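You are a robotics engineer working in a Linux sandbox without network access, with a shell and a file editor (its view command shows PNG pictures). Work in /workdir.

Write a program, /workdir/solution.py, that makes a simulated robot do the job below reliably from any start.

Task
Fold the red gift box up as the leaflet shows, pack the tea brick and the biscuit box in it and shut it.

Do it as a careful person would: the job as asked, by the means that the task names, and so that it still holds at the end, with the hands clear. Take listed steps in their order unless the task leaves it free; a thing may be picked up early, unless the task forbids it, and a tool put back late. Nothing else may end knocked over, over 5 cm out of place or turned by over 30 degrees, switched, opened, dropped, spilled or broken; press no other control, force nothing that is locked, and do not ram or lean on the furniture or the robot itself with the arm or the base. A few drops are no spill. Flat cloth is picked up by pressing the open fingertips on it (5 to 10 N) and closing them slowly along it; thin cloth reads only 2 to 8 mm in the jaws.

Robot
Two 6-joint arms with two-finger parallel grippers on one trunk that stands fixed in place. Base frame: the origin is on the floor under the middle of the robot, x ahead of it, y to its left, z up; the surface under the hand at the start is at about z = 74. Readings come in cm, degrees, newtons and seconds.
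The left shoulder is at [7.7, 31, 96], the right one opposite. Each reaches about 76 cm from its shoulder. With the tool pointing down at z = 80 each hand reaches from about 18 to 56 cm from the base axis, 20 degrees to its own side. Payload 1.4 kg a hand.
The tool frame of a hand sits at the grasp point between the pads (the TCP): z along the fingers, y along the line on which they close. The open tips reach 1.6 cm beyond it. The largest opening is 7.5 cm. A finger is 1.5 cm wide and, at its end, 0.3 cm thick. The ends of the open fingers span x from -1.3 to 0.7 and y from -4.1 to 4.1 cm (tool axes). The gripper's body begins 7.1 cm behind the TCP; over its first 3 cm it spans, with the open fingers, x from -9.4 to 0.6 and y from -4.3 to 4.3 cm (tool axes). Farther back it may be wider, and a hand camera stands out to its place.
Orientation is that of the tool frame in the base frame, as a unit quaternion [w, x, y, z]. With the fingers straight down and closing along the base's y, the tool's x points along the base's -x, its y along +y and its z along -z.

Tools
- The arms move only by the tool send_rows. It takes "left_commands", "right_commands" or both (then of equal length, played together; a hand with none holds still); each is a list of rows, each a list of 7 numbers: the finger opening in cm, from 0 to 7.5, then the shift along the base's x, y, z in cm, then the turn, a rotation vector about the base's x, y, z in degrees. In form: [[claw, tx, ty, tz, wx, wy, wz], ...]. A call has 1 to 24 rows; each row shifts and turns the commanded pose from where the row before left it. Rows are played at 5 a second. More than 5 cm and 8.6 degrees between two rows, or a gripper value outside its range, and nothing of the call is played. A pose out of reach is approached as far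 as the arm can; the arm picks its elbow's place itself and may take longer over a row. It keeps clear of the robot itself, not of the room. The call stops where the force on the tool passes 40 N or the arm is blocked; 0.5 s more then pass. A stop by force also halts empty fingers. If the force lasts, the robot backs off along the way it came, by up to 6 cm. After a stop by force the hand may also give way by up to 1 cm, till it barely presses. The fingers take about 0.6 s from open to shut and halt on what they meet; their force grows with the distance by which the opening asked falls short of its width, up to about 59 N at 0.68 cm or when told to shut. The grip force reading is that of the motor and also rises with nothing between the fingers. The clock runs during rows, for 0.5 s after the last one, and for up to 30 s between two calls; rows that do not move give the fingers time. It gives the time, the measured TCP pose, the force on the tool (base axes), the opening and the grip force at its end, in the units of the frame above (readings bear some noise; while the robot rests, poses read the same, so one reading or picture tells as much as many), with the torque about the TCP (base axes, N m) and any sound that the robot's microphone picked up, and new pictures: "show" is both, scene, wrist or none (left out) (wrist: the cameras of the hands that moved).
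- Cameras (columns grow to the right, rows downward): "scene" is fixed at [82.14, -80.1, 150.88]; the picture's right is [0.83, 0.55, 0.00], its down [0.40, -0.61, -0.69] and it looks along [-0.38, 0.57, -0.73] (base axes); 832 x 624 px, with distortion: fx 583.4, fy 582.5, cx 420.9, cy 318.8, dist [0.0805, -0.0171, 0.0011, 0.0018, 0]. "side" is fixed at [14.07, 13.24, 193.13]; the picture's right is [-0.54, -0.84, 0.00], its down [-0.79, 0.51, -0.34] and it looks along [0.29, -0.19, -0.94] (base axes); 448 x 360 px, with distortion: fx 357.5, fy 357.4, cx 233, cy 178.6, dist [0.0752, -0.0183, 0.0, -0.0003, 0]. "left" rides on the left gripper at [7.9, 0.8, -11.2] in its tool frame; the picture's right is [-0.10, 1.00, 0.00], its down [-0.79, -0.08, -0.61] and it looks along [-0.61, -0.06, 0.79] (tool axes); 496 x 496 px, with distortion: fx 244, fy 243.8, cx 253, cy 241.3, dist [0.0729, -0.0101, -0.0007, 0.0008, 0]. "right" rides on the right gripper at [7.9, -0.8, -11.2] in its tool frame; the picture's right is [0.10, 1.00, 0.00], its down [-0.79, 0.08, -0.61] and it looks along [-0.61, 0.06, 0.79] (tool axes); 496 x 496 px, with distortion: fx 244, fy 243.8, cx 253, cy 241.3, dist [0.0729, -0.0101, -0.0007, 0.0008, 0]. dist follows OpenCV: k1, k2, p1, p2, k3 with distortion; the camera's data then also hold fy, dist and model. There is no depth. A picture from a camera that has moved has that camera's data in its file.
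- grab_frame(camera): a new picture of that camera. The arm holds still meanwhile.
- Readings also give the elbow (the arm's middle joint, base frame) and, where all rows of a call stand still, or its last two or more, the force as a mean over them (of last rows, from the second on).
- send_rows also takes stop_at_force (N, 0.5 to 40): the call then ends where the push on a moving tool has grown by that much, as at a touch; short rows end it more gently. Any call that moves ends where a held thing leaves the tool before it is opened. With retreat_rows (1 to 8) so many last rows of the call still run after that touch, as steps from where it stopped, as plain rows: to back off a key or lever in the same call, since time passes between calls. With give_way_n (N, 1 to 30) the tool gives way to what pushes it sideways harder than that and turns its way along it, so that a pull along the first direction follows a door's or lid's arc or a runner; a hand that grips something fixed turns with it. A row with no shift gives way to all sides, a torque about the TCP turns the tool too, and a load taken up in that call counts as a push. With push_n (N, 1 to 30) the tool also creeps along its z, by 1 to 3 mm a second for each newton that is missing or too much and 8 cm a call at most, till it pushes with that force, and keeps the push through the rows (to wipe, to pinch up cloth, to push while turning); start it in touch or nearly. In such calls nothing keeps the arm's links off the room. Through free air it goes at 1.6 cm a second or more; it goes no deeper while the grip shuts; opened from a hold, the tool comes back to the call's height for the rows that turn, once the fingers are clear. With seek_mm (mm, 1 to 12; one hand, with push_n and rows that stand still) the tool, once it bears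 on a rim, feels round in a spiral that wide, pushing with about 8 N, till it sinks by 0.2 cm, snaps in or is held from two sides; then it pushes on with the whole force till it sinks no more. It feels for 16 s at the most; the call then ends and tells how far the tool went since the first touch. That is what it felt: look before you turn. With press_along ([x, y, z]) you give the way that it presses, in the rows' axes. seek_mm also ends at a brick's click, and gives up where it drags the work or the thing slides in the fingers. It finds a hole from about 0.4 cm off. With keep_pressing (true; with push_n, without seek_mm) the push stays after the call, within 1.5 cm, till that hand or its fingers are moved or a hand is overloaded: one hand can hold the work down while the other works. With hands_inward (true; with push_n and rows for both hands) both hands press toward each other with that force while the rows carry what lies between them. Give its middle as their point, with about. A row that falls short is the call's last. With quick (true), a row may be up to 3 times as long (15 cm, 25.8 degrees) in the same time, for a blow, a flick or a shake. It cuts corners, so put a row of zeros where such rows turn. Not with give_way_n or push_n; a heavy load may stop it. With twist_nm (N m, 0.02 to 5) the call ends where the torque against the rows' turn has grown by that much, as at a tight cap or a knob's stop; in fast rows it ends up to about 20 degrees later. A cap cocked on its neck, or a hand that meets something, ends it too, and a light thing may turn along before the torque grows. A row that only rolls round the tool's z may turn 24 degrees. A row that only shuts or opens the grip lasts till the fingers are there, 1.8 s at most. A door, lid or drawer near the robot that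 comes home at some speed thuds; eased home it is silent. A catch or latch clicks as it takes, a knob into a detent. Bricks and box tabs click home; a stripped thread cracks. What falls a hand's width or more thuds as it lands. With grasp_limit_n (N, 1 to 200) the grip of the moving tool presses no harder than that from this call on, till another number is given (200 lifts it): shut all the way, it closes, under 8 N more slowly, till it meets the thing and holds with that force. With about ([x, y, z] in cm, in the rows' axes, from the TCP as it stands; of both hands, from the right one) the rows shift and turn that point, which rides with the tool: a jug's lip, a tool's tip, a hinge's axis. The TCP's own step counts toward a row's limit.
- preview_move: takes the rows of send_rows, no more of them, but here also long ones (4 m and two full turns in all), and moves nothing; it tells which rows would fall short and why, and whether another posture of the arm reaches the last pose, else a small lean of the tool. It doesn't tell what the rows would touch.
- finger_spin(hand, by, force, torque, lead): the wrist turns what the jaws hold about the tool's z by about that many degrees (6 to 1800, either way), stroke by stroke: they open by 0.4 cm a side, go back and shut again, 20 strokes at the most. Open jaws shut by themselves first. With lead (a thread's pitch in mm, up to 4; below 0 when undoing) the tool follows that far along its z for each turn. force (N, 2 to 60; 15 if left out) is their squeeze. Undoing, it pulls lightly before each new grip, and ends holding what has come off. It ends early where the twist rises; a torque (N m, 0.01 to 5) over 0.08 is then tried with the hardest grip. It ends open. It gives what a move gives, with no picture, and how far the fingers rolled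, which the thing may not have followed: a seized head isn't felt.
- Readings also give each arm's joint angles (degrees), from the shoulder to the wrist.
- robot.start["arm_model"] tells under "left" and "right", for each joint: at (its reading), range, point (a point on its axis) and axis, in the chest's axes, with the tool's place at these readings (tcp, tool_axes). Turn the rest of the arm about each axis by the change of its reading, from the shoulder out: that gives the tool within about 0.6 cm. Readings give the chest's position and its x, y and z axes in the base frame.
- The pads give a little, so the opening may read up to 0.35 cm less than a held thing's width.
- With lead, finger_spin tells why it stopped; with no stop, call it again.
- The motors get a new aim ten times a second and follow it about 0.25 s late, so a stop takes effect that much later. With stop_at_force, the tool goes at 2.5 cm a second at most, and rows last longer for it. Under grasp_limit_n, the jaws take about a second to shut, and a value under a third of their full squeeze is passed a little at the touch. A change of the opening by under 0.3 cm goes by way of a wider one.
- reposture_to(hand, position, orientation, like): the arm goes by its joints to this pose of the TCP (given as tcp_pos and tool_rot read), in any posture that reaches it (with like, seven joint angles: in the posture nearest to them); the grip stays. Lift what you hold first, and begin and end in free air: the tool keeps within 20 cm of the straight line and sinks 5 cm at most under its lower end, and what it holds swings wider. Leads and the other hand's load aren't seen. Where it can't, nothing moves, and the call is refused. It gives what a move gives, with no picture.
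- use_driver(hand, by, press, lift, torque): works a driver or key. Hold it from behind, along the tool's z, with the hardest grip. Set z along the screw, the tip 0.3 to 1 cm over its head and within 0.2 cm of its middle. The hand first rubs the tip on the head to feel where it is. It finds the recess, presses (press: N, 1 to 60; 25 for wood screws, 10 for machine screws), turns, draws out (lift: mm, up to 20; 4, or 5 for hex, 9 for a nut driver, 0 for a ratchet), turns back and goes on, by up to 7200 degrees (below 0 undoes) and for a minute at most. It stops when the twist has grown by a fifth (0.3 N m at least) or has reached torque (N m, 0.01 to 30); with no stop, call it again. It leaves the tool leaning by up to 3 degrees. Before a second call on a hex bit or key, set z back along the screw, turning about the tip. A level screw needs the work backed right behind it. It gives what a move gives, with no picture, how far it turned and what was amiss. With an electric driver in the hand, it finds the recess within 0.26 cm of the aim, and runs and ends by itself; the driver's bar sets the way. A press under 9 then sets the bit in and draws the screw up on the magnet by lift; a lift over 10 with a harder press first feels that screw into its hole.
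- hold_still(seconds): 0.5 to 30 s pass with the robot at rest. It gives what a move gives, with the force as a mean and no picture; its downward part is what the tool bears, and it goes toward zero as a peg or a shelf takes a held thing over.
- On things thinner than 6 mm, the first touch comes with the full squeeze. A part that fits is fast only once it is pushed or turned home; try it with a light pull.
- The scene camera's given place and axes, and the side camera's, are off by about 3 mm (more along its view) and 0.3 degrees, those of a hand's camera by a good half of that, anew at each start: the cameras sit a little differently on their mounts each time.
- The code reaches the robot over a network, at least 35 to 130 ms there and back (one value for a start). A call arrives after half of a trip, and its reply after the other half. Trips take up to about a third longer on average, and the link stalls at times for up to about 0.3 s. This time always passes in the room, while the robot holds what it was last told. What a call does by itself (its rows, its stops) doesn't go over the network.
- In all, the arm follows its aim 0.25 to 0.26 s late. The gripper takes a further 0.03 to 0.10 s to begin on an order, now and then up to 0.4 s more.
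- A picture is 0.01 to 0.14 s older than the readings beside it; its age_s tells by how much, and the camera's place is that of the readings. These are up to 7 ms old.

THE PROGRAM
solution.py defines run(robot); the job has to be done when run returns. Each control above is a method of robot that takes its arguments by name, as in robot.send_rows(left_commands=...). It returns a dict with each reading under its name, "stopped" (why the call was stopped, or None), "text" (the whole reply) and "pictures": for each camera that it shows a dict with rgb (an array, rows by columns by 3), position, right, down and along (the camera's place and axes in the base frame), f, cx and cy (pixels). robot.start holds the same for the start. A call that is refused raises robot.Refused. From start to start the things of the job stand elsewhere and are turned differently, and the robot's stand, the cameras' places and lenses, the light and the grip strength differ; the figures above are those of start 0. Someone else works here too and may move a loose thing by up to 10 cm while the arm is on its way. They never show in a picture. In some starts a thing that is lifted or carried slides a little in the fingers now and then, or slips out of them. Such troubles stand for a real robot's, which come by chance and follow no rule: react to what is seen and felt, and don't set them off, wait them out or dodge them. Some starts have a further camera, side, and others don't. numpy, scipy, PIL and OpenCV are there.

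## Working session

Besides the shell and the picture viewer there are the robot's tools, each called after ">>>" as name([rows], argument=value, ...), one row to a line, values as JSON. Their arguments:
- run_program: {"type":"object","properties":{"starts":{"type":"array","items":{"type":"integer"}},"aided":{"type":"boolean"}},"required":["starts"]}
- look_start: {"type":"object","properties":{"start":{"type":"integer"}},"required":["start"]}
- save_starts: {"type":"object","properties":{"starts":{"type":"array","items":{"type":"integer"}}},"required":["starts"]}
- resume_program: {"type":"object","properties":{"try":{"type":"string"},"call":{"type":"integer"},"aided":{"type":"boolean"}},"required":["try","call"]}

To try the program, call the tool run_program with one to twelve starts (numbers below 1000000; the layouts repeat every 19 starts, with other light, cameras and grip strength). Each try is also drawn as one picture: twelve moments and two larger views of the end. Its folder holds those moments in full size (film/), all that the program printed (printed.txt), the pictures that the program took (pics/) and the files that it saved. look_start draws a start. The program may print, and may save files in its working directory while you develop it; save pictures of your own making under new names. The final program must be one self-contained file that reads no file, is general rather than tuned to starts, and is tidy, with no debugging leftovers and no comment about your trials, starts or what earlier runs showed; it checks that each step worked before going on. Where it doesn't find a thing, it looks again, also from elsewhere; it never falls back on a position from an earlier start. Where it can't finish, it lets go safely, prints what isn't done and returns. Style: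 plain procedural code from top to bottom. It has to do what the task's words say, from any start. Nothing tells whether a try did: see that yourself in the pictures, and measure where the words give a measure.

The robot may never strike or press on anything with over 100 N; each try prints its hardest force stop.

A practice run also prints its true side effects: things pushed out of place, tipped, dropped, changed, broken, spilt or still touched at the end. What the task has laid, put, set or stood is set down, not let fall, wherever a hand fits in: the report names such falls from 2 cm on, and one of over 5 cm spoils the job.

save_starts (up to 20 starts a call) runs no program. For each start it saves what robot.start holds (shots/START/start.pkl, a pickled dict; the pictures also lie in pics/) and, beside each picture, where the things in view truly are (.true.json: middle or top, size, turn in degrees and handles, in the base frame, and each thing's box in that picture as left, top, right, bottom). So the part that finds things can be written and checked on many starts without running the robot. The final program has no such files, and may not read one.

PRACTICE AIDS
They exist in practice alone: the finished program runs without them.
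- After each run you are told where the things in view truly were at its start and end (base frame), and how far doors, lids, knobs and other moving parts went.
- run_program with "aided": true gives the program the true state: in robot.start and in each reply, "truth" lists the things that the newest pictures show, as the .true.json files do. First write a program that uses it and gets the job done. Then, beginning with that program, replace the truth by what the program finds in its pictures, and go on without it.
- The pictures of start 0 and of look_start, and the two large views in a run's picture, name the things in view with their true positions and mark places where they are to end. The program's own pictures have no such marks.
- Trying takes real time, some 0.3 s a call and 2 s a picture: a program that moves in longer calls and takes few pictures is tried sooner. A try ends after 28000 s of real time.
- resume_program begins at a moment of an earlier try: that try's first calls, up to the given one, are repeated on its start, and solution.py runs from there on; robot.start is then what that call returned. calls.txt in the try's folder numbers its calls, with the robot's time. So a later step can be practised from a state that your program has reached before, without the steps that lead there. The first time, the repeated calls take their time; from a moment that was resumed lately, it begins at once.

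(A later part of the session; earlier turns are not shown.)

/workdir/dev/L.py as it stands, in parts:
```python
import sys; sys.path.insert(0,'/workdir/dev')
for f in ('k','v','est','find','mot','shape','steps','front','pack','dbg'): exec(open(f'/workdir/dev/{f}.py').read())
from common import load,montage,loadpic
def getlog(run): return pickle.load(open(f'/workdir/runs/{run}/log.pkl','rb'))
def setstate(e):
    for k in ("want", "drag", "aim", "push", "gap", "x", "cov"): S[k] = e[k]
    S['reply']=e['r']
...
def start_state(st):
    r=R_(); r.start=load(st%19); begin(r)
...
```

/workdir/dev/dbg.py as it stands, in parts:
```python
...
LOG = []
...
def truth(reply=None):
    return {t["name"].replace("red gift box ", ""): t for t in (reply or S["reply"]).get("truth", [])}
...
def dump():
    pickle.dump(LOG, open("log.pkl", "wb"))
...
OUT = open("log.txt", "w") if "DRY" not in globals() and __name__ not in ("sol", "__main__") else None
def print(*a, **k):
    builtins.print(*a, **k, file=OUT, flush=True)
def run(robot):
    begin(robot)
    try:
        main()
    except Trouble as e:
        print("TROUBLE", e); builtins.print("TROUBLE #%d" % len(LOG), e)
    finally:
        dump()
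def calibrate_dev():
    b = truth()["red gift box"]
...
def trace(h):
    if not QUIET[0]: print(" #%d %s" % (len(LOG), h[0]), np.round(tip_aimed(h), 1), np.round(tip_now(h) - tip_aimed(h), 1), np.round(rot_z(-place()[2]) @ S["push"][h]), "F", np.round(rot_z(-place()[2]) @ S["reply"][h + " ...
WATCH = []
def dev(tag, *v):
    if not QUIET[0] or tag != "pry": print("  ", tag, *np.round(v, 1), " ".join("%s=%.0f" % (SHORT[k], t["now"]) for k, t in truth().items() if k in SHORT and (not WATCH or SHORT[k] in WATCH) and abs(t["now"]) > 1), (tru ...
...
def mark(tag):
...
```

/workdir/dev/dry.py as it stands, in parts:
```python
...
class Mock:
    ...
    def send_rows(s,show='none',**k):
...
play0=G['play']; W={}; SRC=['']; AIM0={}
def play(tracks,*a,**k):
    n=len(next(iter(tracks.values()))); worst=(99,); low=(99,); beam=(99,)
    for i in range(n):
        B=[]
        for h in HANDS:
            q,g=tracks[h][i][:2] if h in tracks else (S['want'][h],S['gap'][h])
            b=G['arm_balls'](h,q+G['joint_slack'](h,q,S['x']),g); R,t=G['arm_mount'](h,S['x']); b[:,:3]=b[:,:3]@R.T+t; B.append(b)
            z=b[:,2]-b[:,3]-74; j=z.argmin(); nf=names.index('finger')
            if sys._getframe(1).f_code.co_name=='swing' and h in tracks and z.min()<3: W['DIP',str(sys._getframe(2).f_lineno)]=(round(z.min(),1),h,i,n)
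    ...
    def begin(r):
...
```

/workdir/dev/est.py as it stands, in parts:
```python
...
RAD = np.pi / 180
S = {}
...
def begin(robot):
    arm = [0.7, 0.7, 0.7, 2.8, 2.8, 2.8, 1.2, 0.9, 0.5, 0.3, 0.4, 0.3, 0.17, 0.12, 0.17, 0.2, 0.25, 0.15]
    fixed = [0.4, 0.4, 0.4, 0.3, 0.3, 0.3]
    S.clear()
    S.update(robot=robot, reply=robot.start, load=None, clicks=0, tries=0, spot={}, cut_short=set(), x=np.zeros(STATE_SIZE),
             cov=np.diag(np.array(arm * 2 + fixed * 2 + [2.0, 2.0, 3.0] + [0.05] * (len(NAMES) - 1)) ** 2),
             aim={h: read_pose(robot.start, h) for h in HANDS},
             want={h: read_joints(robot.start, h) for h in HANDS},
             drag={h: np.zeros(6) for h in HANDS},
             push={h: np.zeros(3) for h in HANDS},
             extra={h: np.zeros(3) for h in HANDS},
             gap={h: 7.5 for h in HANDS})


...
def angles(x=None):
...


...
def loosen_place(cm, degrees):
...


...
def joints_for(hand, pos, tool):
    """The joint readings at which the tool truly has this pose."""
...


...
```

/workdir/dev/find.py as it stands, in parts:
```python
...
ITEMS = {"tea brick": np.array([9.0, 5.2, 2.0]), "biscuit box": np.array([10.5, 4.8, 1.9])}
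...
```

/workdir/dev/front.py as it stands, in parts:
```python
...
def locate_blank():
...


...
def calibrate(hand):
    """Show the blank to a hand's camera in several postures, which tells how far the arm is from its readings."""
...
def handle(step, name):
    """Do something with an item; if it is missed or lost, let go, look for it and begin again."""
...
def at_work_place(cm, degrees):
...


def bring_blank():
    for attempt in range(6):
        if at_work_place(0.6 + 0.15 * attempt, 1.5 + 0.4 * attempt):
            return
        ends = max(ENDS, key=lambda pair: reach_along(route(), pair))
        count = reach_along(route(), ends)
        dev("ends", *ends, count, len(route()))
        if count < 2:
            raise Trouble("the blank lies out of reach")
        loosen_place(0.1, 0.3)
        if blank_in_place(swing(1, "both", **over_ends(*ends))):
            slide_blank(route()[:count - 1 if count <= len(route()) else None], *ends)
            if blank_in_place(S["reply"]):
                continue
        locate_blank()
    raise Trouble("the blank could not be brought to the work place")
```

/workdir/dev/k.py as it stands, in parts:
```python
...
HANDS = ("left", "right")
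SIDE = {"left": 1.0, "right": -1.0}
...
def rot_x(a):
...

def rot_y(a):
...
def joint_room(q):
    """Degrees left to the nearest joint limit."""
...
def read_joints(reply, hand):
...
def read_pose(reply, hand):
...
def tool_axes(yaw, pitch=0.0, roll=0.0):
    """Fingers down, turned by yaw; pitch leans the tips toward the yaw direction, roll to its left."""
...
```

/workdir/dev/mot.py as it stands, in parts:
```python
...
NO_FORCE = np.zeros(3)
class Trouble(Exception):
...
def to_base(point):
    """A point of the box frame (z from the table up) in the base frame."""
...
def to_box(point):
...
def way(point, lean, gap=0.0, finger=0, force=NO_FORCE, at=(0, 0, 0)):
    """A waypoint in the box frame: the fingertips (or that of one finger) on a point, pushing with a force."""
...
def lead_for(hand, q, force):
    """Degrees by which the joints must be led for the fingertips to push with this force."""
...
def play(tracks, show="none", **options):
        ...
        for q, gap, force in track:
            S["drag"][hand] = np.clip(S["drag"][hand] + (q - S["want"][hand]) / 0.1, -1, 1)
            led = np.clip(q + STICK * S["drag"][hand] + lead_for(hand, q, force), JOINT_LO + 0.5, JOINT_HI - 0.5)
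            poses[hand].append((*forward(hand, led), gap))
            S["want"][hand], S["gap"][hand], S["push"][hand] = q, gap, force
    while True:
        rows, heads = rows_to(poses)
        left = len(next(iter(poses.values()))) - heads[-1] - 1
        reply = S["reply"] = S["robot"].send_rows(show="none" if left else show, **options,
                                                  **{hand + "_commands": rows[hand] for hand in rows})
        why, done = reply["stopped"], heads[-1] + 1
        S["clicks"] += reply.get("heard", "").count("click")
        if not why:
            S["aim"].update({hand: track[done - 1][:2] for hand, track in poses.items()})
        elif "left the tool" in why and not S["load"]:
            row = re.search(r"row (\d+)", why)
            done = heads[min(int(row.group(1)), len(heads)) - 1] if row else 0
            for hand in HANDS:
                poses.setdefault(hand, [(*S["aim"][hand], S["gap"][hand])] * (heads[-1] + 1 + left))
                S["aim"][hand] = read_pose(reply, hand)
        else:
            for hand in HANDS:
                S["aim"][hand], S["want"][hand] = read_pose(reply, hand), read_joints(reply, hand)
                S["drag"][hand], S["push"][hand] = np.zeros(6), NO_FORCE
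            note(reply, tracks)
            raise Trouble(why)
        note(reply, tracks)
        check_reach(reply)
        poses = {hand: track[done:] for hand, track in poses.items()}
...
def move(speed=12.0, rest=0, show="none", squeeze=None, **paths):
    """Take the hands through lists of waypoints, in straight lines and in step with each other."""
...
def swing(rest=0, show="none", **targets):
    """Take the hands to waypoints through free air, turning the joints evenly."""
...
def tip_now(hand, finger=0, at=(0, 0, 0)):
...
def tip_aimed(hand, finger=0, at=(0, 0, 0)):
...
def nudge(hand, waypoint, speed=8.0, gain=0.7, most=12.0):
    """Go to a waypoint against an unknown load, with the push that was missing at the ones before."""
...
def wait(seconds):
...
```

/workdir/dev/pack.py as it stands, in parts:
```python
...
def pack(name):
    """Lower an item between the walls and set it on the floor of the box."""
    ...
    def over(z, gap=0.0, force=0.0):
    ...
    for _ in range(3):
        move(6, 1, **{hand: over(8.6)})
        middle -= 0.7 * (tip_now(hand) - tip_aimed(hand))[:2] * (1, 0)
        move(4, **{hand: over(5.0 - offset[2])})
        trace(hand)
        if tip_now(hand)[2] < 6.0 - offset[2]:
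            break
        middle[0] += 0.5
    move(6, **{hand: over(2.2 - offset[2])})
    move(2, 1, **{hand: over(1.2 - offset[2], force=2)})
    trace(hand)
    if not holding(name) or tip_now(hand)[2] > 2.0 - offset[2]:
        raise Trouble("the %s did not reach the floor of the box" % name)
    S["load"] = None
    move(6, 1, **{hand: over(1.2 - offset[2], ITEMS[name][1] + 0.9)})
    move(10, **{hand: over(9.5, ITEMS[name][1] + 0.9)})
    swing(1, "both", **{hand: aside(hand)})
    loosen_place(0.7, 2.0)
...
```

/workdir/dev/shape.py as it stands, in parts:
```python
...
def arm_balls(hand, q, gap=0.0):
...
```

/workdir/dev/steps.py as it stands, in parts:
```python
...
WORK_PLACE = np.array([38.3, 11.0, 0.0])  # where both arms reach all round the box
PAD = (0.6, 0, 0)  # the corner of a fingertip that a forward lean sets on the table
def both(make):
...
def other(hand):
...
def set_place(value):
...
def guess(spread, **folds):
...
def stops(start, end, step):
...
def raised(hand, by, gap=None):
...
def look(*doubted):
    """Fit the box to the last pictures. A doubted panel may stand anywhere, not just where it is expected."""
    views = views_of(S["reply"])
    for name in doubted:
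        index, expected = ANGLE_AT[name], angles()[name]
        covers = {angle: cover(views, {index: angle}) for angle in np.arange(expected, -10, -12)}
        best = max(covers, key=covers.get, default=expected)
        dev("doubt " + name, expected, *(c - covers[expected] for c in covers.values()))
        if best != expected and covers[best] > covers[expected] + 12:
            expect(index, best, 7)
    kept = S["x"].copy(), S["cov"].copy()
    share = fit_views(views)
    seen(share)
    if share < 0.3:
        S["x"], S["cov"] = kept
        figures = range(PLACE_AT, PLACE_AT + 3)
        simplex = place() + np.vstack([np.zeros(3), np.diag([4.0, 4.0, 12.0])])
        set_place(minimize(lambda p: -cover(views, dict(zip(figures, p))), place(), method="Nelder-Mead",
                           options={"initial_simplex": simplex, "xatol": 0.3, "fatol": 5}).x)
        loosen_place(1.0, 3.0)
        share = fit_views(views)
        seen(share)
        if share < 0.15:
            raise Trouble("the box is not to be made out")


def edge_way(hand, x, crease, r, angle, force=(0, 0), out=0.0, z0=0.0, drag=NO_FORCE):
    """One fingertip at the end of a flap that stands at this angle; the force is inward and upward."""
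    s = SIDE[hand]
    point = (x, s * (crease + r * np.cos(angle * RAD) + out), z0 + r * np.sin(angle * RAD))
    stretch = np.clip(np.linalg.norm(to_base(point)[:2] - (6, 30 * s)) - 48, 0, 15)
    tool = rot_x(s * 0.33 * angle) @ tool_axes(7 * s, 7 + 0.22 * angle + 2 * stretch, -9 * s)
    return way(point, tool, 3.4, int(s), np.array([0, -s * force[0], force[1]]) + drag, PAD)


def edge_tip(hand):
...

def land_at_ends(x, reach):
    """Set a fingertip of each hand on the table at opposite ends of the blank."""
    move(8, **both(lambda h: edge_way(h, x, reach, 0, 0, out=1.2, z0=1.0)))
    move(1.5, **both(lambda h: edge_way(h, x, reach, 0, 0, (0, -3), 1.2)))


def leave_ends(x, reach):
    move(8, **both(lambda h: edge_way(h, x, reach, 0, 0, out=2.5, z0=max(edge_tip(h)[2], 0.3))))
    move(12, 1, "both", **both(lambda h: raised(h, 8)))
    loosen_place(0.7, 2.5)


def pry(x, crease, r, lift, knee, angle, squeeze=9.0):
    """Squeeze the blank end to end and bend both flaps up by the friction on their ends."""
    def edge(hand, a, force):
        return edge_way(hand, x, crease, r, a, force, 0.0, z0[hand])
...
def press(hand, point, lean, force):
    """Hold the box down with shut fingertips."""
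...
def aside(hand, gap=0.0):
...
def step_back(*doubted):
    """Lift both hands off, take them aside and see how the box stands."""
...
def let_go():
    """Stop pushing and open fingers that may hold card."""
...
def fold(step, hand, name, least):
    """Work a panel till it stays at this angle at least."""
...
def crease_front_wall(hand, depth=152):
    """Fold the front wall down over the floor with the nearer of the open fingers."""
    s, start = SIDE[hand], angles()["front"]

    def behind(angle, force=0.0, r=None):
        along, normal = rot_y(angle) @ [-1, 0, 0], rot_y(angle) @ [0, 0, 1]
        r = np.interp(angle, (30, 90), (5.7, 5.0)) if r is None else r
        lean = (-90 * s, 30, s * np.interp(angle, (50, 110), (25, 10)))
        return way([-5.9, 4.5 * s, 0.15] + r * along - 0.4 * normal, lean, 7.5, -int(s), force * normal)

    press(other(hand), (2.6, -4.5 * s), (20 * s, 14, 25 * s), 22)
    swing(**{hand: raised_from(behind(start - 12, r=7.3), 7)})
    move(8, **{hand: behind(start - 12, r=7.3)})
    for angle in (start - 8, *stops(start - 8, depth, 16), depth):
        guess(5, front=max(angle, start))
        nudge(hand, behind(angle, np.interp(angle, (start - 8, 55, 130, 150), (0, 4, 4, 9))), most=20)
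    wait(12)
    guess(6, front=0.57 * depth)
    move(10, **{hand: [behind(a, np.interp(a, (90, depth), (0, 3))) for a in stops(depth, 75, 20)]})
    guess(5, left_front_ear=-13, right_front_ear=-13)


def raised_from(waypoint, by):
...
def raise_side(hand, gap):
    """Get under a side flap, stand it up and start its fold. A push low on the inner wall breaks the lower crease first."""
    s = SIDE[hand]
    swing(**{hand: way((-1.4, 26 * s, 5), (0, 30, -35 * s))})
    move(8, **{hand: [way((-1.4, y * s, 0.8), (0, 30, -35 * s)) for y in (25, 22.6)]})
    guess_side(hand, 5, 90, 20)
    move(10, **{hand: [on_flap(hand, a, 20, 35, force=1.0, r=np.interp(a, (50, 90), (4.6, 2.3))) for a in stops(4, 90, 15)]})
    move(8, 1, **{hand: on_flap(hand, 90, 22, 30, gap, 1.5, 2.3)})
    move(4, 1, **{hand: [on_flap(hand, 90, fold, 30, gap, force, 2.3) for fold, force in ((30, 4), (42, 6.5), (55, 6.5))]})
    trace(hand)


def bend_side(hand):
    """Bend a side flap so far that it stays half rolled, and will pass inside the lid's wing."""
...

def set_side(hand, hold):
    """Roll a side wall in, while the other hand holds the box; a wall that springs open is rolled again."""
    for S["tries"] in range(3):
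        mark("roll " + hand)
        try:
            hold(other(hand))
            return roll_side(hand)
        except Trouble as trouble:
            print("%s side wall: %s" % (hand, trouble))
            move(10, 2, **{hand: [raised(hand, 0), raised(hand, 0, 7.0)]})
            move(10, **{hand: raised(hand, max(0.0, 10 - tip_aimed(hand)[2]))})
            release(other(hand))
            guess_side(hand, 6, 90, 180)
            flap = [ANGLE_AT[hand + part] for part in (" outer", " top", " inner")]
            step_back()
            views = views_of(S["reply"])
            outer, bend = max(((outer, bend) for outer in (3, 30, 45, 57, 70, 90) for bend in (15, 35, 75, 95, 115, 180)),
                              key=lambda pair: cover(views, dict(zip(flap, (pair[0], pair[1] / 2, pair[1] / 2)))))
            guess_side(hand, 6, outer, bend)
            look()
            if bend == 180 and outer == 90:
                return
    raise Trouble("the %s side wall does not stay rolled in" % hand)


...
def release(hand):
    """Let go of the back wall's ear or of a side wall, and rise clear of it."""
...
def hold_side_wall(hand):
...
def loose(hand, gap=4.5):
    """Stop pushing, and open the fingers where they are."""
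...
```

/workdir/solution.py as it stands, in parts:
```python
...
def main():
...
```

```bash
cd /workdir; sed -n 18,40p runs/061_start43/log.txt | cut -c1-200; cat > /tmp/s2.py <<'E'
exec(open('/workdir/dev/L.py').read())
run,a,b,h=sys.argv[1],int(sys.argv[2]),int(sys.argv[3]),sys.argv[4]
start_state(int(run.split('start')[1])); L=getlog(run)
for i in range(a,b+1):
    setstate(L[i-1]); T=truth(); r=S['reply']
    print(i,r['time_s'],np.round(to_base(tip_now(h))-[0,0,74],1),'g%.2f'%r[h+'_finger_gap'],[(n,T[n]['centre'],T[n]['yaw'],T[n].get('tilt')) for n in ITEMS if n in T],r['stopped'],r.get('heard'))
E
python3 /tmp/s2.py 061_start43 14 30 left;  python3 /tmp/s2.py 061_start40 12 24 left
```

```text
   shares 98.5 81.4  
#11 look 0.95 [ 38.1  -9.7 -28.7] ([37.8, -9.0], -29.0, 0) 
   shares 98.7 90.8  
   round tea brick 92.0 53.0 30.5 -60.0  
#14 tea brick 0.82 [ 53.3  30.  -54.5] [ 0.2 -0.5  0.5]
 #16 l [-5.8 42.1  0.9] [-0.1  0.  -0.2] [0. 0. 0.] F [-1.  0.  2.] g7.49 
 #18 l [-5.8 42.1  2.4] [-0.7 -0.4 -1.1] [0. 0. 0.] F [-2. -1. -3.] g5.12 
tea brick: stopped in row 8 (left hand): the held thing left the tool; the commanded pose is now the measured one
   round tea brick 94.8 52.0 33.0 -50.0  
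#23 tea brick 0.83 [ 51.8  32.8 -45.8] [ 0.1 -0.5  0.2]
 #25 l [-8.4 43.9  0.9] [ 0.2 -0.2 -0.1] [0. 0. 0.] F [0. 1. 1.] g7.51 
 #27 l [-8.4 43.9  2.4] [-0.2 -0.4 -0.8] [0. 0. 0.] F [-0.  1. -4.] g5.14 
   round biscuit box 96.7 54.0 -43.5 -40.0  
#34 biscuit box 0.86 [ 54.  -43.8 -40.6] [ 0.2 -1.   0.4]
 #36 r [ 30.3 -22.3   0.9] [-0.2 -0.1 -0.2] [0. 0. 0.] F [-1.  0.  2.] g7.50 
 #38 r [ 30.3 -22.3   2.4] [-0.5 -0.2 -0.8] [0. 0. 0.] F [ 1.  1. -2.] g4.55 
== pry sides #43 t=92
   ends 8.3 15.0 15.0 14.0  
#44 look 0.90 [ 38.1  -9.7 -28.6] ([37.8, -9.0], -29.0, 0) 
   shares 98.8 84.4 80.6  
#51 look 0.01 [38.  11.1 -1. ] ([32.3, -10.7], -23.0, 0) 
   shares 1.6 0.7 0.0  
   round blank 83.9 33.0 -11.0 -24.0  
14 39.6 [53.  30.4  6.9] g7.49 [('tea brick', [53.1, 30.5, 75.0], 125.0, 0), ('biscuit box', [53.8, -42.8, 74.9], -41.0, 0)] None None
15 41.1 [53.1 30.4  2.5] g7.49 [('tea brick', [53.1, 30.5, 75.0], 125.0, 0), ('biscuit box', [53.8, -42.8, 74.9], -41.0, 0)] None None
16 42.5 [53.1 30.1  0.7] g7.49 [('tea brick', [53.1, 30.5, 75.0], 125.0, 0), ('biscuit box', [53.8, -42.8, 74.9], -41.0, 0)] None None
17 44.5 [53.1 30.1  0.7] g5.12 [('tea brick', [53.2, 30.6, 75.0], 125.0, 0), ('biscuit box', [53.8, -42.8, 74.9], -41.0, 0)] None None
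18 45.3 [52.4 30.   1.3] g5.12 [('tea brick', [52.4, 30.5, 75.4], 125.0, 2), ('biscuit box', [53.8, -42.8, 74.9], -41.0, 0)] None None
19 47.4 [49.3 39.   2.3] g0.00 [('tea brick', [51.7, 33.3, 75.0], 134.0, 0), ('biscuit box', [53.8, -42.8, 74.9], -41.0, 0)] stopped in row 8 (left hand): the held thing left the tool; the commanded pose is now the measured one None
20 49.8 [49.4 38.9  2.4] g7.50 [('tea brick', [51.7, 33.3, 75.0], 134.0, 0), ('biscuit box', [53.8, -42.8, 74.9], -41.0, 0)] None None
21 51.2 [49.5 38.9  9.9] g7.50 [('tea brick', [51.7, 33.3, 75.0], 134.0, 0), ('biscuit box', [53.8, -42.8, 74.9], -41.0, 0)] None None
22 53.4 [38.7 31.5 24.4] g0.00 [('tea brick', [51.7, 33.3, 75.0], 134.0, 0), ('biscuit box', [53.8, -42.8, 74.9], -41.0, 0)] None None
23 56.6 [52.2 32.5  7. ] g7.51 [('tea brick', [51.7, 33.3, 75.0], 134.0, 0), ('biscuit box', [53.8, -42.8, 74.9], -41.0, 0)] None None
24 58.1 [51.9 32.7  2.4] g7.51 [('tea brick', [51.7, 33.3, 75.0], 134.0, 0), ('biscuit box', [53.8, -42.8, 74.9], -41.0, 0)] None None
25 59.5 [51.9 32.5  0.8] g7.51 [('tea brick', [51.7, 33.3, 75.0], 134.0, 0), ('biscuit box', [53.8, -42.8, 74.9], -41.0, 0)] None None
26 61.7 [51.9 32.6  0.6] g5.14 [('tea brick', [51.8, 33.3, 75.0], 134.0, 0), ('biscuit box', [53.8, -42.8, 74.9], -41.0, 0)] None None
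27 62.5 [51.5 32.5  1.6] g5.14 [('tea brick', [51.3, 33.2, 75.7], 134.0, 1), ('biscuit box', [53.8, -42.8, 74.9], -41.0, 0)] None None
28 64.7 [45.8 46.7  1.8] g5.14 [('tea brick', [45.7, 47.3, 76.0], 179.0, 1), ('biscuit box', [53.8, -42.8, 74.9], -41.0, 0)] None None
29 66.1 [45.9 47.1  0.7] g5.14 [('tea brick', [45.8, 47.7, 75.0], 180.0, 0), ('biscuit box', [53.8, -42.8, 74.9], -41.0, 0)] None None
30 68.3 [45.9 47.2  0.4] g7.50 [('tea brick', [45.8, 47.7, 75.0], 180.0, 0), ('biscuit box', [53.8, -42.8, 74.9], -41.0, 0)] None None
12 35.2 [38.2 31.9 24.6] g0.00 [('tea brick', [54.2, 25.1, 75.0], 13.0, 0), ('biscuit box', [41.6, -28.9, 74.9], -167.0, 0)] None None
13 36.2 [38.3 31.8 24.5] g0.00 [('tea brick', [54.2, 25.1, 75.0], 13.0, 0), ('biscuit box', [41.6, -28.9, 74.9], -167.0, 0)] None None
14 39.4 [54.6 25.8  6.9] g7.50 [('tea brick', [54.2, 25.1, 75.0], 13.0, 0), ('biscuit box', [41.6, -28.9, 74.9], -167.0, 0)] None None
15 40.9 [54.7 25.4  2.5] g7.50 [('tea brick', [46.7, 30.1, 75.0], 0.0, 0), ('biscuit box', [41.6, -28.9, 74.9], -167.0, 0)] None None
16 42.3 [54.6 25.4  0.8] g7.50 [('tea brick', [46.7, 30.1, 75.0], 0.0, 0), ('biscuit box', [41.6, -28.9, 74.9], -167.0, 0)] None None
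17 44.4 [54.5 25.4  0.6] g0.00 [('tea brick', [46.7, 30.1, 75.0], 0.0, 0), ('biscuit box', [41.6, -28.9, 74.9], -167.0, 0)] None None
18 45.1 [54.4 25.5  1.9] g0.00 [('tea brick', [46.7, 30.1, 75.0], 0.0, 0), ('biscuit box', [41.6, -28.9, 74.9], -167.0, 0)] None None
19 47.5 [54.6 25.4  2.2] g7.51 [('tea brick', [46.7, 30.1, 75.0], 0.0, 0), ('biscuit box', [41.6, -28.9, 74.9], -167.0, 0)] None None
20 48.9 [54.7 25.4  9.8] g7.51 [('tea brick', [46.7, 30.1, 75.0], 0.0, 0), ('biscuit box', [41.6, -28.9, 74.9], -167.0, 0)] None None
21 51.4 [38.7 31.7 24.2] g0.01 [('tea brick', [46.7, 30.1, 75.0], 0.0, 0), ('biscuit box', [41.6, -28.9, 74.9], -167.0, 0)] None None
22 54.1 [46.9 30.7  6.9] g7.46 [('tea brick', [46.7, 30.1, 75.0], 0.0, 0), ('biscuit box', [41.6, -28.9, 74.9], -167.0, 0)] None None
23 55.8 [47.  30.3  2.3] g7.46 [('tea brick', [46.7, 30.1, 75.0], 0.0, 0), ('biscuit box', [41.6, -28.9, 74.9], -167.0, 0)] None None
24 57.1 [47.1 30.3  0.8] g7.46 [('tea brick', [46.7, 30.1, 75.0], 0.0, 0), ('biscuit box', [41.6, -28.9, 74.9], -167.0, 0)] None None
```

```bash
cd /workdir; python3 - <<'E'
import re
def sub(path, old, new):
    t=open(path).read(); assert t.count(old)==1,(path,old,t.count(old)); open(path,'w').write(t.replace(old,new))
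P='dev/steps.py'
sub(P,"tool = rot_x(s * 0.33 * angle) @","tool = rot_x(s * 0.8 * angle) @")
sub(P,"covers[expected] + 12:","covers[expected] + 20:")
sub(P,'''    s, start = SIDE[hand], angles()["front"]

    def behind(angle, force=0.0, r=None):
        along, normal = rot_y(angle) @ [-1, 0, 0], rot_y(angle) @ [0, 0, 1]
        r = np.interp(angle, (30, 90), (5.7, 5.0)) if r is None else r
        lean = (-90 * s, 30, s * np.interp(angle, (50, 110), (25, 10)))
        return way([-5.9, 4.5 * s, 0.15] + r * along - 0.4 * normal, lean, 7.5, -int(s), force * normal)

    press(other(hand), (2.6, -4.5 * s), (20 * s, 14, 25 * s), 22)
    swing(**{hand: raised_from(behind(start - 12, r=7.3), 7)})
    move(8, **{hand: behind(start - 12, r=7.3)})
    for angle in (start - 8, *stops(start - 8, depth, 16), depth):
        guess(5, front=max(angle, start))
        nudge(hand, behind(angle, np.interp(angle, (start - 8, 55, 130, 150), (0, 4, 4, 9))), most=20)
''','''    s, start = SIDE[hand], angles()["front"]
    low = max(11, start - 18)

    def behind(angle, force=0.0, inward=0.0, out=0.0):
        along, normal = rot_y(angle) @ [-1, 0, 0], rot_y(angle) @ [0, 0, 1]
        point = [-5.9, 4.5 * s, 0.15] + (np.interp(angle, (30, 90), (5.45, 5.0)) + out) * along - 0.4 * normal
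        lean = (-90 * s, 30, s * np.interp(angle, (50, 110), (25, 10)))
        return way(point, lean, 7.5, -int(s), force * normal - inward * along)

    press(other(hand), (2.6, -4.5 * s), (20 * s, 14, 25 * s), 22)
    swing(**{hand: raised_from(behind(low, out=2), 7)})
    move(8, **{hand: behind(low, out=2)})
    for angle in (low, low + 9, *stops(low + 9, depth, 16), depth):
        guess(5, front=max(angle, start))
        force = np.interp(angle, (low, low + 20, 130, 150), (1, 4, 4, 9))
        nudge(hand, behind(angle, force, np.interp(angle, (50, 80), (3, 0))), most=20)
''')
sub(P,'''    trace(hand)
    wait(20)
''','''    trace(hand)
    S["shut"] = tip_now(hand, SIDE[hand], PAD)[2] < tip_aimed(hand, SIDE[hand], PAD)[2] + 0.4
    wait(20)
''')
sub('dev/est.py','load=None, clicks=0,','load=None, shut=False, clicks=0,')
P='dev/pack.py'
sub(P,'''    move(6, **{hand: over(2.2 - offset[2])})
''','''    move(6, **{hand: over(2.3 - offset[2])})
    middle[0] = min(6.25 - ITEMS[name][0] / 2 - offset[0], 0.4) - (tip_now(hand) - tip_aimed(hand))[0]
    move(3, **{hand: over(2.1 - offset[2])})
''')
P='dev/front.py'
sub(P,'''    land_at_ends(x, reach)
    move(4, **both(lambda h: edge_way(h, x, reach, 0, 0, (6, -3))))
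    paths = both(lambda h: [])
    for where in places:
        before = both(lambda h: to_base((x, SIDE[h] * reach, 0)))
        set_place(where)
        for h in HANDS:
            step = to_box(before[h]) - (x, SIDE[h] * reach, 0)
            paths[h].append(edge_way(h, x, reach, 0, 0, (6, -3), drag=-3.0 * step / max(np.linalg.norm(step), 0.2)))
    move(5, 1, **paths)
    leave_ends(x, reach)
''','''    land_at_ends(x, reach)
    move(3, 1, **both(lambda h: [edge_way(h, x, reach, 0, 0, (inward, -6)) for inward in (3, 6)]))
    while places and edge_tip("left")[1] - edge_tip("right")[1] > 2 * reach - 2.2:
        paths = both(lambda h: [])
        for where in places[:3]:
            before = both(lambda h: to_base((x, SIDE[h] * reach, 0)))
            set_place(where)
            for h in HANDS:
                step = to_box(before[h]) - (x, SIDE[h] * reach, 0)
                paths[h].append(edge_way(h, x, reach, 0, 0, (6, -4.5), drag=-2.5 * step / max(np.linalg.norm(step), 0.2)))
        move(5, **paths)
        dev("span", edge_tip("left")[1] - edge_tip("right")[1] - 2 * reach, edge_tip("left")[2], edge_tip("right")[2])
        places = places[3:]
    leave_ends(x, reach)
''')
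sub(P,'''    for attempt in range(6):
        if at_work_place(0.6 + 0.15 * attempt, 1.5 + 0.4 * attempt):''','''    for attempt in range(8):
        if at_work_place(0.6 + 0.12 * attempt, 1.5 + 0.3 * attempt):''')
P='dev/mot.py'
sub(P,'''        reply = S["reply"] = S["robot"].send_rows(show="none" if left else show, **options,
                                                  **{hand + "_commands": rows[hand] for hand in rows})
''','''        try:
            reply = S["reply"] = S["robot"].send_rows(show="none" if left else show, **options,
                                                      **{hand + "_commands": rows[hand] for hand in rows})
        except S["robot"].Refused as refusal:
            start_afresh()
            raise Trouble(str(refusal))
''')
sub(P,'''            for hand in HANDS:
                S["aim"][hand], S["want"][hand] = read_pose(reply, hand), read_joints(reply, hand)
                S["drag"][hand], S["push"][hand] = np.zeros(6), NO_FORCE
''','''            S["aim"] = {hand: read_pose(reply, hand) for hand in HANDS}
            start_afresh()
''')
sub(P,'''def play(tracks,''','''def start_afresh():
    """After a move that did not run to its end, plan on from where the arms are."""
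    for hand in HANDS:
        S["want"][hand], S["drag"][hand], S["push"][hand] = read_joints(S["reply"], hand), np.zeros(6), NO_FORCE


def play(tracks,''')
E
cat > dev/job.py <<'E'


# ---------------------------------------------------------------- the job
def lift_flaps(name, grip, least, **expected):
    """Pry two opposite flaps off the table, so that a finger gets under them."""
    for S["tries"] in range(4):
        mark("pry " + name)
        bring_blank()
        try:
            pry(*grip)
        except Trouble as trouble:
            print("%s: %s" % (name, trouble))
            step_back()
        for hand in HANDS:
            for part, (angle, spread) in expected.items():
                guess(spread, **{hand + " " + part: angle})
        look()
        if min(angles()[hand + " " + name] for hand in HANDS) > least:
            return
    raise Trouble("the %s flaps do not lift" % name)


def get_ready():
    locate_blank()
    for hand in HANDS:
        calibrate(hand)
    for name in ITEMS:
        handle(park, name)
    lift_flaps("inner", (0, 16.7, 6.65, 3.3, 40, 46), 6, outer=(0, 1), top=(3, 1), inner=(11, 8))
    lift_flaps("back ear", (8.3, 9.5, 5.47, 2, 20, 34), 8, back_ear=(14, 7))


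def fold_walls_and_ears():
    for hand in HANDS:
        fold(crease_back_ear, hand, hand + " back ear", 78)
    fold(loosen_front, "left", "front", 14)
    fold(crease_front_wall, "left", "front", 74)
    for hand in HANDS:
        fold(crease_front_ear, hand, hand + " front ear", 78)
    fold(crease_back_wall, "left", "back", 38)


def roll_side_walls():
    fold(bend_side, "right", "right outer", 35)
    WATCH[:] = ['B', 'Ro', 'Rt', 'Ri']
    set_side("right", hold_back_wall, False)
    hold_side_wall("right")
    release("left")
    swing(1, "both", left=aside("left"))
    loosen_place(0.4, 1.0)
    guess(2, back=87)
    look()
    WATCH[:] = ['B', 'Lo', 'Lt', 'Li']
    set_side("left", hold_side_wall, True)
    loose("right")
    guess(3, back=85)
    step_back()


def pack_goods():
    WATCH[:] = ['F', 'B']
    for name in ITEMS:
        mark("pack " + name)
        handle(pack, name)


def shut_box():
    WATCH[:] = ['F', 'B', 'lid', 'tuck', 'Lw', 'Rw']
    for hand in HANDS:
        fold(crease_wing, hand, hand + " wing", 80)
    fold(crease_tuck, "right", "tuck", 35)
    fold(shut_lid, "left", "lid", 85)
    if not S["shut"]:
        raise Trouble("the lid does not go all the way down")


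def give_up():
    """Set down what is held, let go and take both hands out of the way."""
    try:
        let_go()
        move(10, **both(lambda h: raised(h, max(0.0, 16 - tip_aimed(h)[2]))))
    except Trouble as trouble:
        print("The hands could not be taken clear: %s" % trouble)


JOB = (("laying out the blank", get_ready), ("folding the walls and ears", fold_walls_and_ears),
       ("rolling the side walls", roll_side_walls), ("packing the goods", pack_goods), ("shutting the lid", shut_box))


def run(robot):
    begin(robot)
    for number, (_, step) in enumerate(JOB):
        try:
            step()
        except (Trouble, robot.Refused) as trouble:
            print("Stopped: %s. Not done: %s." % (trouble, ", ".join(what for what, _ in JOB[number:])))
            give_up()
            return
    print("The box is folded, packed and shut.")
E
python3 - <<'E'
def sub(path, old, new):
    t=open(path).read(); assert t.count(old)==1,(path,old,t.count(old)); open(path,'w').write(t.replace(old,new))
sub('/workdir/dev/steps.py','''def set_side(hand, hold):''','''def set_side(hand, hold, held):''')
sub('/workdir/dev/steps.py','''            hold(other(hand))
''','''            if S["tries"] or not held:
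                hold(other(hand))
''')
sub('/workdir/dev/dbg.py','''def run(robot):
    begin(robot)
    try:
        main()
    except Trouble as e:
        print("TROUBLE", e); builtins.print("TROUBLE #%d" % len(LOG), e)
    finally:
        dump()
''','''run_job = globals().get("run")
def run(robot):
    try:
        if "main" in globals():
            begin(robot); main()
        else:
            run_job(robot)
    except Trouble as e:
        print("TROUBLE", e); builtins.print("TROUBLE #%d" % len(LOG), e)
    finally:
        dump()
''')
sub('/workdir/dev/dbg.py','''    builtins.print(*a, **k, file=OUT, flush=True)
''','''    builtins.print(*a, **k, file=OUT, flush=True)
    if OUT and str(a[0]).startswith(("Stopped", "The box")): builtins.print("#%d" % len(LOG), *a)
''')
E
cat > build.sh <<'E'
#!/bin/bash
cd /workdir; cat dev/k.py dev/v.py dev/est.py dev/find.py dev/mot.py dev/shape.py dev/steps.py dev/front.py dev/pack.py dev/job.py dev/dbg.py "$@" > solution.py; python3 -m py_compile solution.py
E
sed -i "s/'front','pack','dbg'/'front','pack','job','dbg'/" dev/L.py
./build.sh; (for s in 0 5; do python3 dev/dry.py $s > /tmp/d$s.txt 2>&1 & done; CAL=1 SEED=3 python3 dev/dry.py 9 >/tmp/d9.txt 2>&1; wait); tail -n 20 /tmp/d0.txt /tmp/d5.txt /tmp/d9.txt; nproc
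```

```text
==> /tmp/d0.txt <==
dry calls 326 time 689
CMD -4.5 wrist wrist 2 | move(3, 1, **both(lambda h: edge(h, asked[h], load(got[h]))))
CMD -1.9 wrist wrist 0 | move(3, **both(lambda h: [edge(h, got[h] - 15, load(got[h] - 15)), edg
CARD 0.4 right grip right front ear 88 of 2 | press(other(hand), (-0.3, -5.2 * s), (0, 27, 9 * s), 15)
CARD 0.4 right grip right front ear 88 of 7 | move(14, **both(lambda h: [raised(h, 0), raised(h, max(0.0, 9.5 - tip_
ARMS 1.0 wrist wrist 2 of 4 | move(3, 1, **both(lambda h: edge(h, asked[h], load(got[h]))))
CMDBEAM 2.0 left grip 4 | move(8, **{hand: behind(low, out=2)})
BEAM 2.5 left grip 4 of 5 | move(8, **{hand: behind(low, out=2)})

==> /tmp/d5.txt <==
dry calls 327 time 686
CMD -4.5 wrist wrist 2 | move(3, 1, **both(lambda h: edge(h, asked[h], load(got[h]))))
CMD -1.9 wrist wrist 0 | move(3, **both(lambda h: [edge(h, got[h] - 15, load(got[h] - 15)), edg
CARD 0.4 right grip right front ear 88 of 2 | press(other(hand), (-0.3, -5.2 * s), (0, 27, 9 * s), 15)
CARD 0.4 right grip right front ear 88 of 7 | move(14, **both(lambda h: [raised(h, 0), raised(h, max(0.0, 9.5 - tip_
ARMS 1.0 wrist wrist 2 of 4 | move(3, 1, **both(lambda h: edge(h, asked[h], load(got[h]))))
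CMDBEAM 2.0 left grip 4 | move(8, **{hand: behind(low, out=2)})
BEAM 2.5 left grip 4 of 5 | move(8, **{hand: behind(low, out=2)})

==> /tmp/d9.txt <==
dry calls 327 time 686
CMD -6.5 wrist wrist 0 | move(3, 1, **both(lambda h: edge(h, asked[h], load(got[h]))))
CMD -5.3 wrist wrist 0 | move(3, **both(lambda h: [edge(h, got[h] - 15, load(got[h] - 15)), edg
ARMS -1.5 wrist wrist 1 of 3 | move(3, 1, **both(lambda h: edge(h, asked[h], load(got[h]))))
ARMS 0.3 wrist wrist 0 of 7 | move(3, **both(lambda h: [edge(h, got[h] - 15, load(got[h] - 15)), edg
CARD 0.4 right grip right front ear 88 of 2 | press(other(hand), (-0.3, -5.2 * s), (0, 27, 9 * s), 15)
CARD 0.4 right grip right front ear 88 of 7 | move(14, **both(lambda h: [raised(h, 0), raised(h, max(0.0, 9.5 - tip_
BEAM 2.7 left grip 4 of 5 | move(8, **{hand: behind(low, out=2)})
2
```

```bash
cd /workdir; cat > /tmp/c1.py <<'E'
exec(open('/workdir/dev/L.py').read())
start_state(0); set_place(WORK_PLACE); rng=np.random.default_rng(0)
sd=np.sqrt(np.diag(S['cov']))[:36]*np.tile([.6,.6,.6,1,1,1,.7,.6,.6]+[.5]*9,2)
def ew(hand,x,crease,r,angle,rot,force):
    s=SIDE[hand]; point=(x,s*(crease+r*np.cos(angle*RAD)),r*np.sin(angle*RAD))
    stretch=np.clip(np.linalg.norm(to_base(point)[:2]-(6,30*s))-48,0,15)
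    tool=rot_x(s*rot)@tool_axes(7*s,7+.22*angle+2*stretch,-9*s)
    return way(point,tool,3.4,int(s),np.array([0,-s*force[0],force[1]]),PAD)
for (x,crease,r,angle,lift) in ((0,16.7,6.65,52,3.3),(8.3,9.5,5.47,40,2)):
    for rot in (11,14,17,20,23,26,29,32,35,38):
        ds=[];rooms=[]
        for k in range(30):
            S['x'][:36]=np.clip(rng.normal(size=36),-1.8,1.8)*sd; B=[]
            for h in HANDS:
                w=ew(h,x,crease,r,angle,rot,(9,lift/np.cos((angle-6)*RAD)-9*np.tan((angle-6)*RAD))); q=joints_for(h,*w[:2]); q=q+lead_for(h,q,w[3]); rooms.append(joint_room(q)); B.append(arm_balls(h,q,3.4))
            ds.append((np.linalg.norm(B[0][:,None,:3]-B[1][None,:,:3],axis=2)-B[0][:,None,3]-B[1][None,:,3]).min())
        print(crease,rot,np.round([np.min(ds),np.median(ds),min(rooms)],1))
E
python3 /tmp/c1.py; for r in 40 44; do grep -n "pry\|look" runs/061_start$r/log.txt | awk '/pry sides/{f=1} /pry ears/{exit} f' | cut -c1-130; done
```

```text
16.7 11 [17.2 19.  44.2]
16.7 14 [15.9 17.8 43. ]
16.7 17 [14.6 16.9 42.7]
16.7 20 [13.1 14.9 43.2]
16.7 23 [11.1 12.8 44.4]
16.7 26 [ 8.8 10.3 43.7]
16.7 29 [ 6.7  8.7 42. ]
16.7 32 [ 4.3  6.9 37.6]
16.7 35 [ 2.4  4.3 34.3]
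16.7 38 [ 1.1  2.6 31.4]
9.5 11 [ 2.4  3.9 43. ]
9.5 14 [-0.2  2.6 35.1]
9.5 17 [-1.1  1.1 29.2]
9.5 20 [-2.6 -1.2 23.7]
9.5 23 [-4.9 -3.   8.7]
9.5 26 [-6.5 -4.9 -3.8]
9.5 29 [-6.9 -6.2 -4.2]
9.5 32 [-6.8 -6.4 -4.3]
9.5 35 [-7.  -6.5 -4.4]
9.5 38 [-7.  -6.2 -4.4]
34:== pry sides #42 t=88
36:#43 look 0.93 [29.  -1.9 -8.4] ([28.6, -1.9], -8.0, 0) 
38:#50 look 0.95 [39.3 10.6  1.4] ([38.9, 10.6], 2.0, 0) 
41:#51 look 0.94 [39.3 10.6  1.5] ([38.9, 10.6], 2.0, 0) 
43:#57 look 0.96 [38.2 11.7 -0.8] ([37.8, 11.7], -1.0, 0) 
45:   pry 8.4 10.0 Li=1 Ri=2 Lt=2 Rt=2 Lo=3 Ro=3 LBe=1 
46:   pry 16.3 17.8 Li=5 Ri=6 Lt=6 Rt=6 Lo=3 Ro=3 LBe=1 
47:   pry 24.7 26.9 Li=11 Ri=12 Lt=11 Rt=13 Lo=1 LBe=1 
48:   pry 33.4 36.0 Li=17 Ri=19 Lt=16 Rt=16 LBe=1 
49:   pry 40.4 44.6 Li=24 Ri=29 Lt=16 Rt=16 LBe=1 
50:   pry 36.8 42.3 Li=5 Ri=8 LBe=1 
51:#70 look 0.96 [38.7 12.1 -1.3] ([38.3, 12.1], -1.0, 0) Lt 3/1 Li 3/5 Rt 3/1 Ri 5/8
52:== pry sides #70 t=135
54:#71 look 0.93 [38.7 12.  -1.3] ([38.3, 12.1], -1.0, 0) Lt 3/1 Li 3/5 Rt 3/1 Ri 6/8
56:#77 look 0.96 [38.3 10.8  0.2] ([37.9, 10.9], 0.0, 0) Lt 3/1 Li 3/5 Rt 3/1 Ri 5/8
58:   pry 10.3 14.1 Li=10 Ri=14 Lt=4 Rt=5 
59:   pry 18.1 21.9 Li=15 Ri=19 Lt=8 Rt=8 
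60:   pry 27.1 28.0 Ri=23 Li=20 Lt=12 Rt=11 
61:   pry 33.5 35.6 Li=24 Ri=28 Lt=15 Rt=14 
62:   pry 41.5 44.7 Ri=45 Li=32 Rt=15 Lt=16 
63:   pry 39.2 43.8 Ri=84 Li=29 Rt=16 Ro=4 Lt=14 
64:#90 look 0.86 [38.6  8.6  0.9] ([38.2, 8.6], 1.0, 0) Lt 3/4 Li 15/13 Rt 3/3 Ri 12/42
29:== pry sides #34 t=77
31:#35 look 0.90 [40.8 -1.3 33.9] ([40.3, -1.6], 34.0, 0) 
33:#41 look 0.94 [38.9 11.2 -0.7] ([38.4, 10.9], -1.0, 0) 
35:   pry 6.6 10.1 Ri=2 Rt=2 Lo=3 Ro=3 
36:   pry 15.5 18.2 Li=4 Ri=6 Lt=5 Rt=6 Lo=3 Ro=2 
37:   pry 24.7 26.0 Li=11 Ri=12 Lt=11 Rt=12 
38:   pry 32.5 35.2 Li=16 Ri=18 Lt=16 Rt=16 
39:   pry 32.6 49.2 Ri=3 
40:#53 look 0.98 [39.4 10.  -0. ] ([38.9, 9.7], 0.0, 0) Lt 3/-0 Rt 3/0 Ri -0/3
41:== pry sides #53 t=111
43:#54 look 0.93 [39.4 10.  -0. ] ([38.9, 9.7], 0.0, 0) Lt 3/-0 Rt 3/0 Ri 0/3
45:#60 look 0.94 [38.3 11.4 -0.6] ([37.8, 11.1], -1.0, 0) Lt 3/0 Rt 3/0 Ri 0/3
47:   pry 6.8 9.2 Li=4 Ri=7 Lt=4 Rt=4 
48:   pry 15.7 19.3 Li=9 Ri=12 Lt=8 Rt=9 
49:   pry 24.3 27.2 Li=13 Ri=17 Lt=12 Rt=13 
50:   pry 31.9 35.8 Li=17 Ri=22 Lt=16 Rt=16 
51:   pry 40.8 44.5 Li=25 Ri=31 Lt=17 Rt=17 
52:   pry 44.7 43.5 Ri=74 Li=27 Rt=16 Ro=3 Lt=15 Lo=2 
53:#73 look 0.83 [38.6  9.  -0.4] ([38.0, 8.6], 0.0, 0) Lt 3/4 Li 13/11 Rt 3/3 Ri 26/43
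```

```bash
cd /workdir; python3 - <<'E'
def sub(path, old, new, n=1):
    t=open(path).read(); assert t.count(old)==n,(path,old,t.count(old)); open(path,'w').write(t.replace(old,new))
P='dev/steps.py'
sub(P,"    tool = rot_x(s * 0.8 * angle) @","    follow = min(0.8 * angle, 3.05 * crease - 18)  # as far as the wrists stay apart\n    tool = rot_x(s * follow) @")
sub(P,"behind(low, out=2)","behind(low, out=1.6)",2)
E
./build.sh; (python3 dev/dry.py 0 > /tmp/d0.txt 2>&1 & CAL=1 SEED=3 python3 dev/dry.py 9 >/tmp/d9.txt 2>&1; wait; CAL=1 SEED=4 python3 dev/dry.py 11 >/tmp/d11.txt 2>&1 & CAL=1 SEED=5 python3 dev/dry.py 13 >/tmp/d13.txt 2>&1; wait); tail -n 20 /tmp/d0.txt /tmp/d9.txt /tmp/d11.txt /tmp/d13.txt
```

```text
==> /tmp/d0.txt <==
dry calls 326 time 687
CARD 0.4 right grip right front ear 88 of 2 | press(other(hand), (-0.3, -5.2 * s), (0, 27, 9 * s), 15)
CARD 0.4 right grip right front ear 88 of 7 | move(14, **both(lambda h: [raised(h, 0), raised(h, max(0.0, 9.5 - tip_
BEAM 2.9 left grip 4 of 5 | move(8, **{hand: behind(low, out=1.6)})

==> /tmp/d9.txt <==
dry calls 327 time 684
CARD 0.4 right grip right front ear 88 of 2 | press(other(hand), (-0.3, -5.2 * s), (0, 27, 9 * s), 15)
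CARD 0.4 right grip right front ear 88 of 7 | move(14, **both(lambda h: [raised(h, 0), raised(h, max(0.0, 9.5 - tip_

==> /tmp/d11.txt <==
dry calls 325 time 676
CARD 0.4 right grip right front ear 88 of 2 | press(other(hand), (-0.3, -5.2 * s), (0, 27, 9 * s), 15)
CARD 0.4 right grip right front ear 88 of 7 | move(14, **both(lambda h: [raised(h, 0), raised(h, max(0.0, 9.5 - tip_
CMDBEAM 1.0 left grip 4 | move(8, **{hand: behind(low, out=1.6)})
CMDBEAM 1.1 left grip 2 | move(4, 2, **{hand: [on_side_wall(hand, 1.4, 0.8, force) for force in 
CMDBEAM 1.9 right grip 2 | move(10, **{hand: on_side_wall(hand, 3.0, 0.0, 14)})
CMDBEAM 1.9 right grip 0 | move(10, 1, **{hand: [raised(hand, 0), raised(hand, 0, gap)]})
CMDBEAM 1.9 right grip 0 | move(10, **{hand: way((-1, 9.5 * SIDE[hand], 10), (0, 40, 0), 4.0)})
CMDBEAM 1.9 right grip 0 | swing(1, "both", left=aside("left"))
CMDBEAM 1.9 right grip 0 | swing(**{hand: way((-1.4, 26 * s, 5), (0, 30, -35 * s))})
CMDBEAM 1.9 right grip 0 | move(8, **{hand: [way((-1.4, y * s, 0.8), (0, 30, -35 * s)) for y in (
EASED crease_wing 1349 left 2.9 (-13, 46, 76, 86, 32, -121)

==> /tmp/d13.txt <==
dry calls 326 time 681
CARD 0.4 right grip right front ear 88 of 2 | press(other(hand), (-0.3, -5.2 * s), (0, 27, 9 * s), 15)
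CARD 0.4 right grip right front ear 88 of 7 | move(14, **both(lambda h: [raised(h, 0), raised(h, max(0.0, 9.5 - tip_
BEAM 2.6 left grip 4 of 5 | move(8, **{hand: behind(low, out=1.6)})
```

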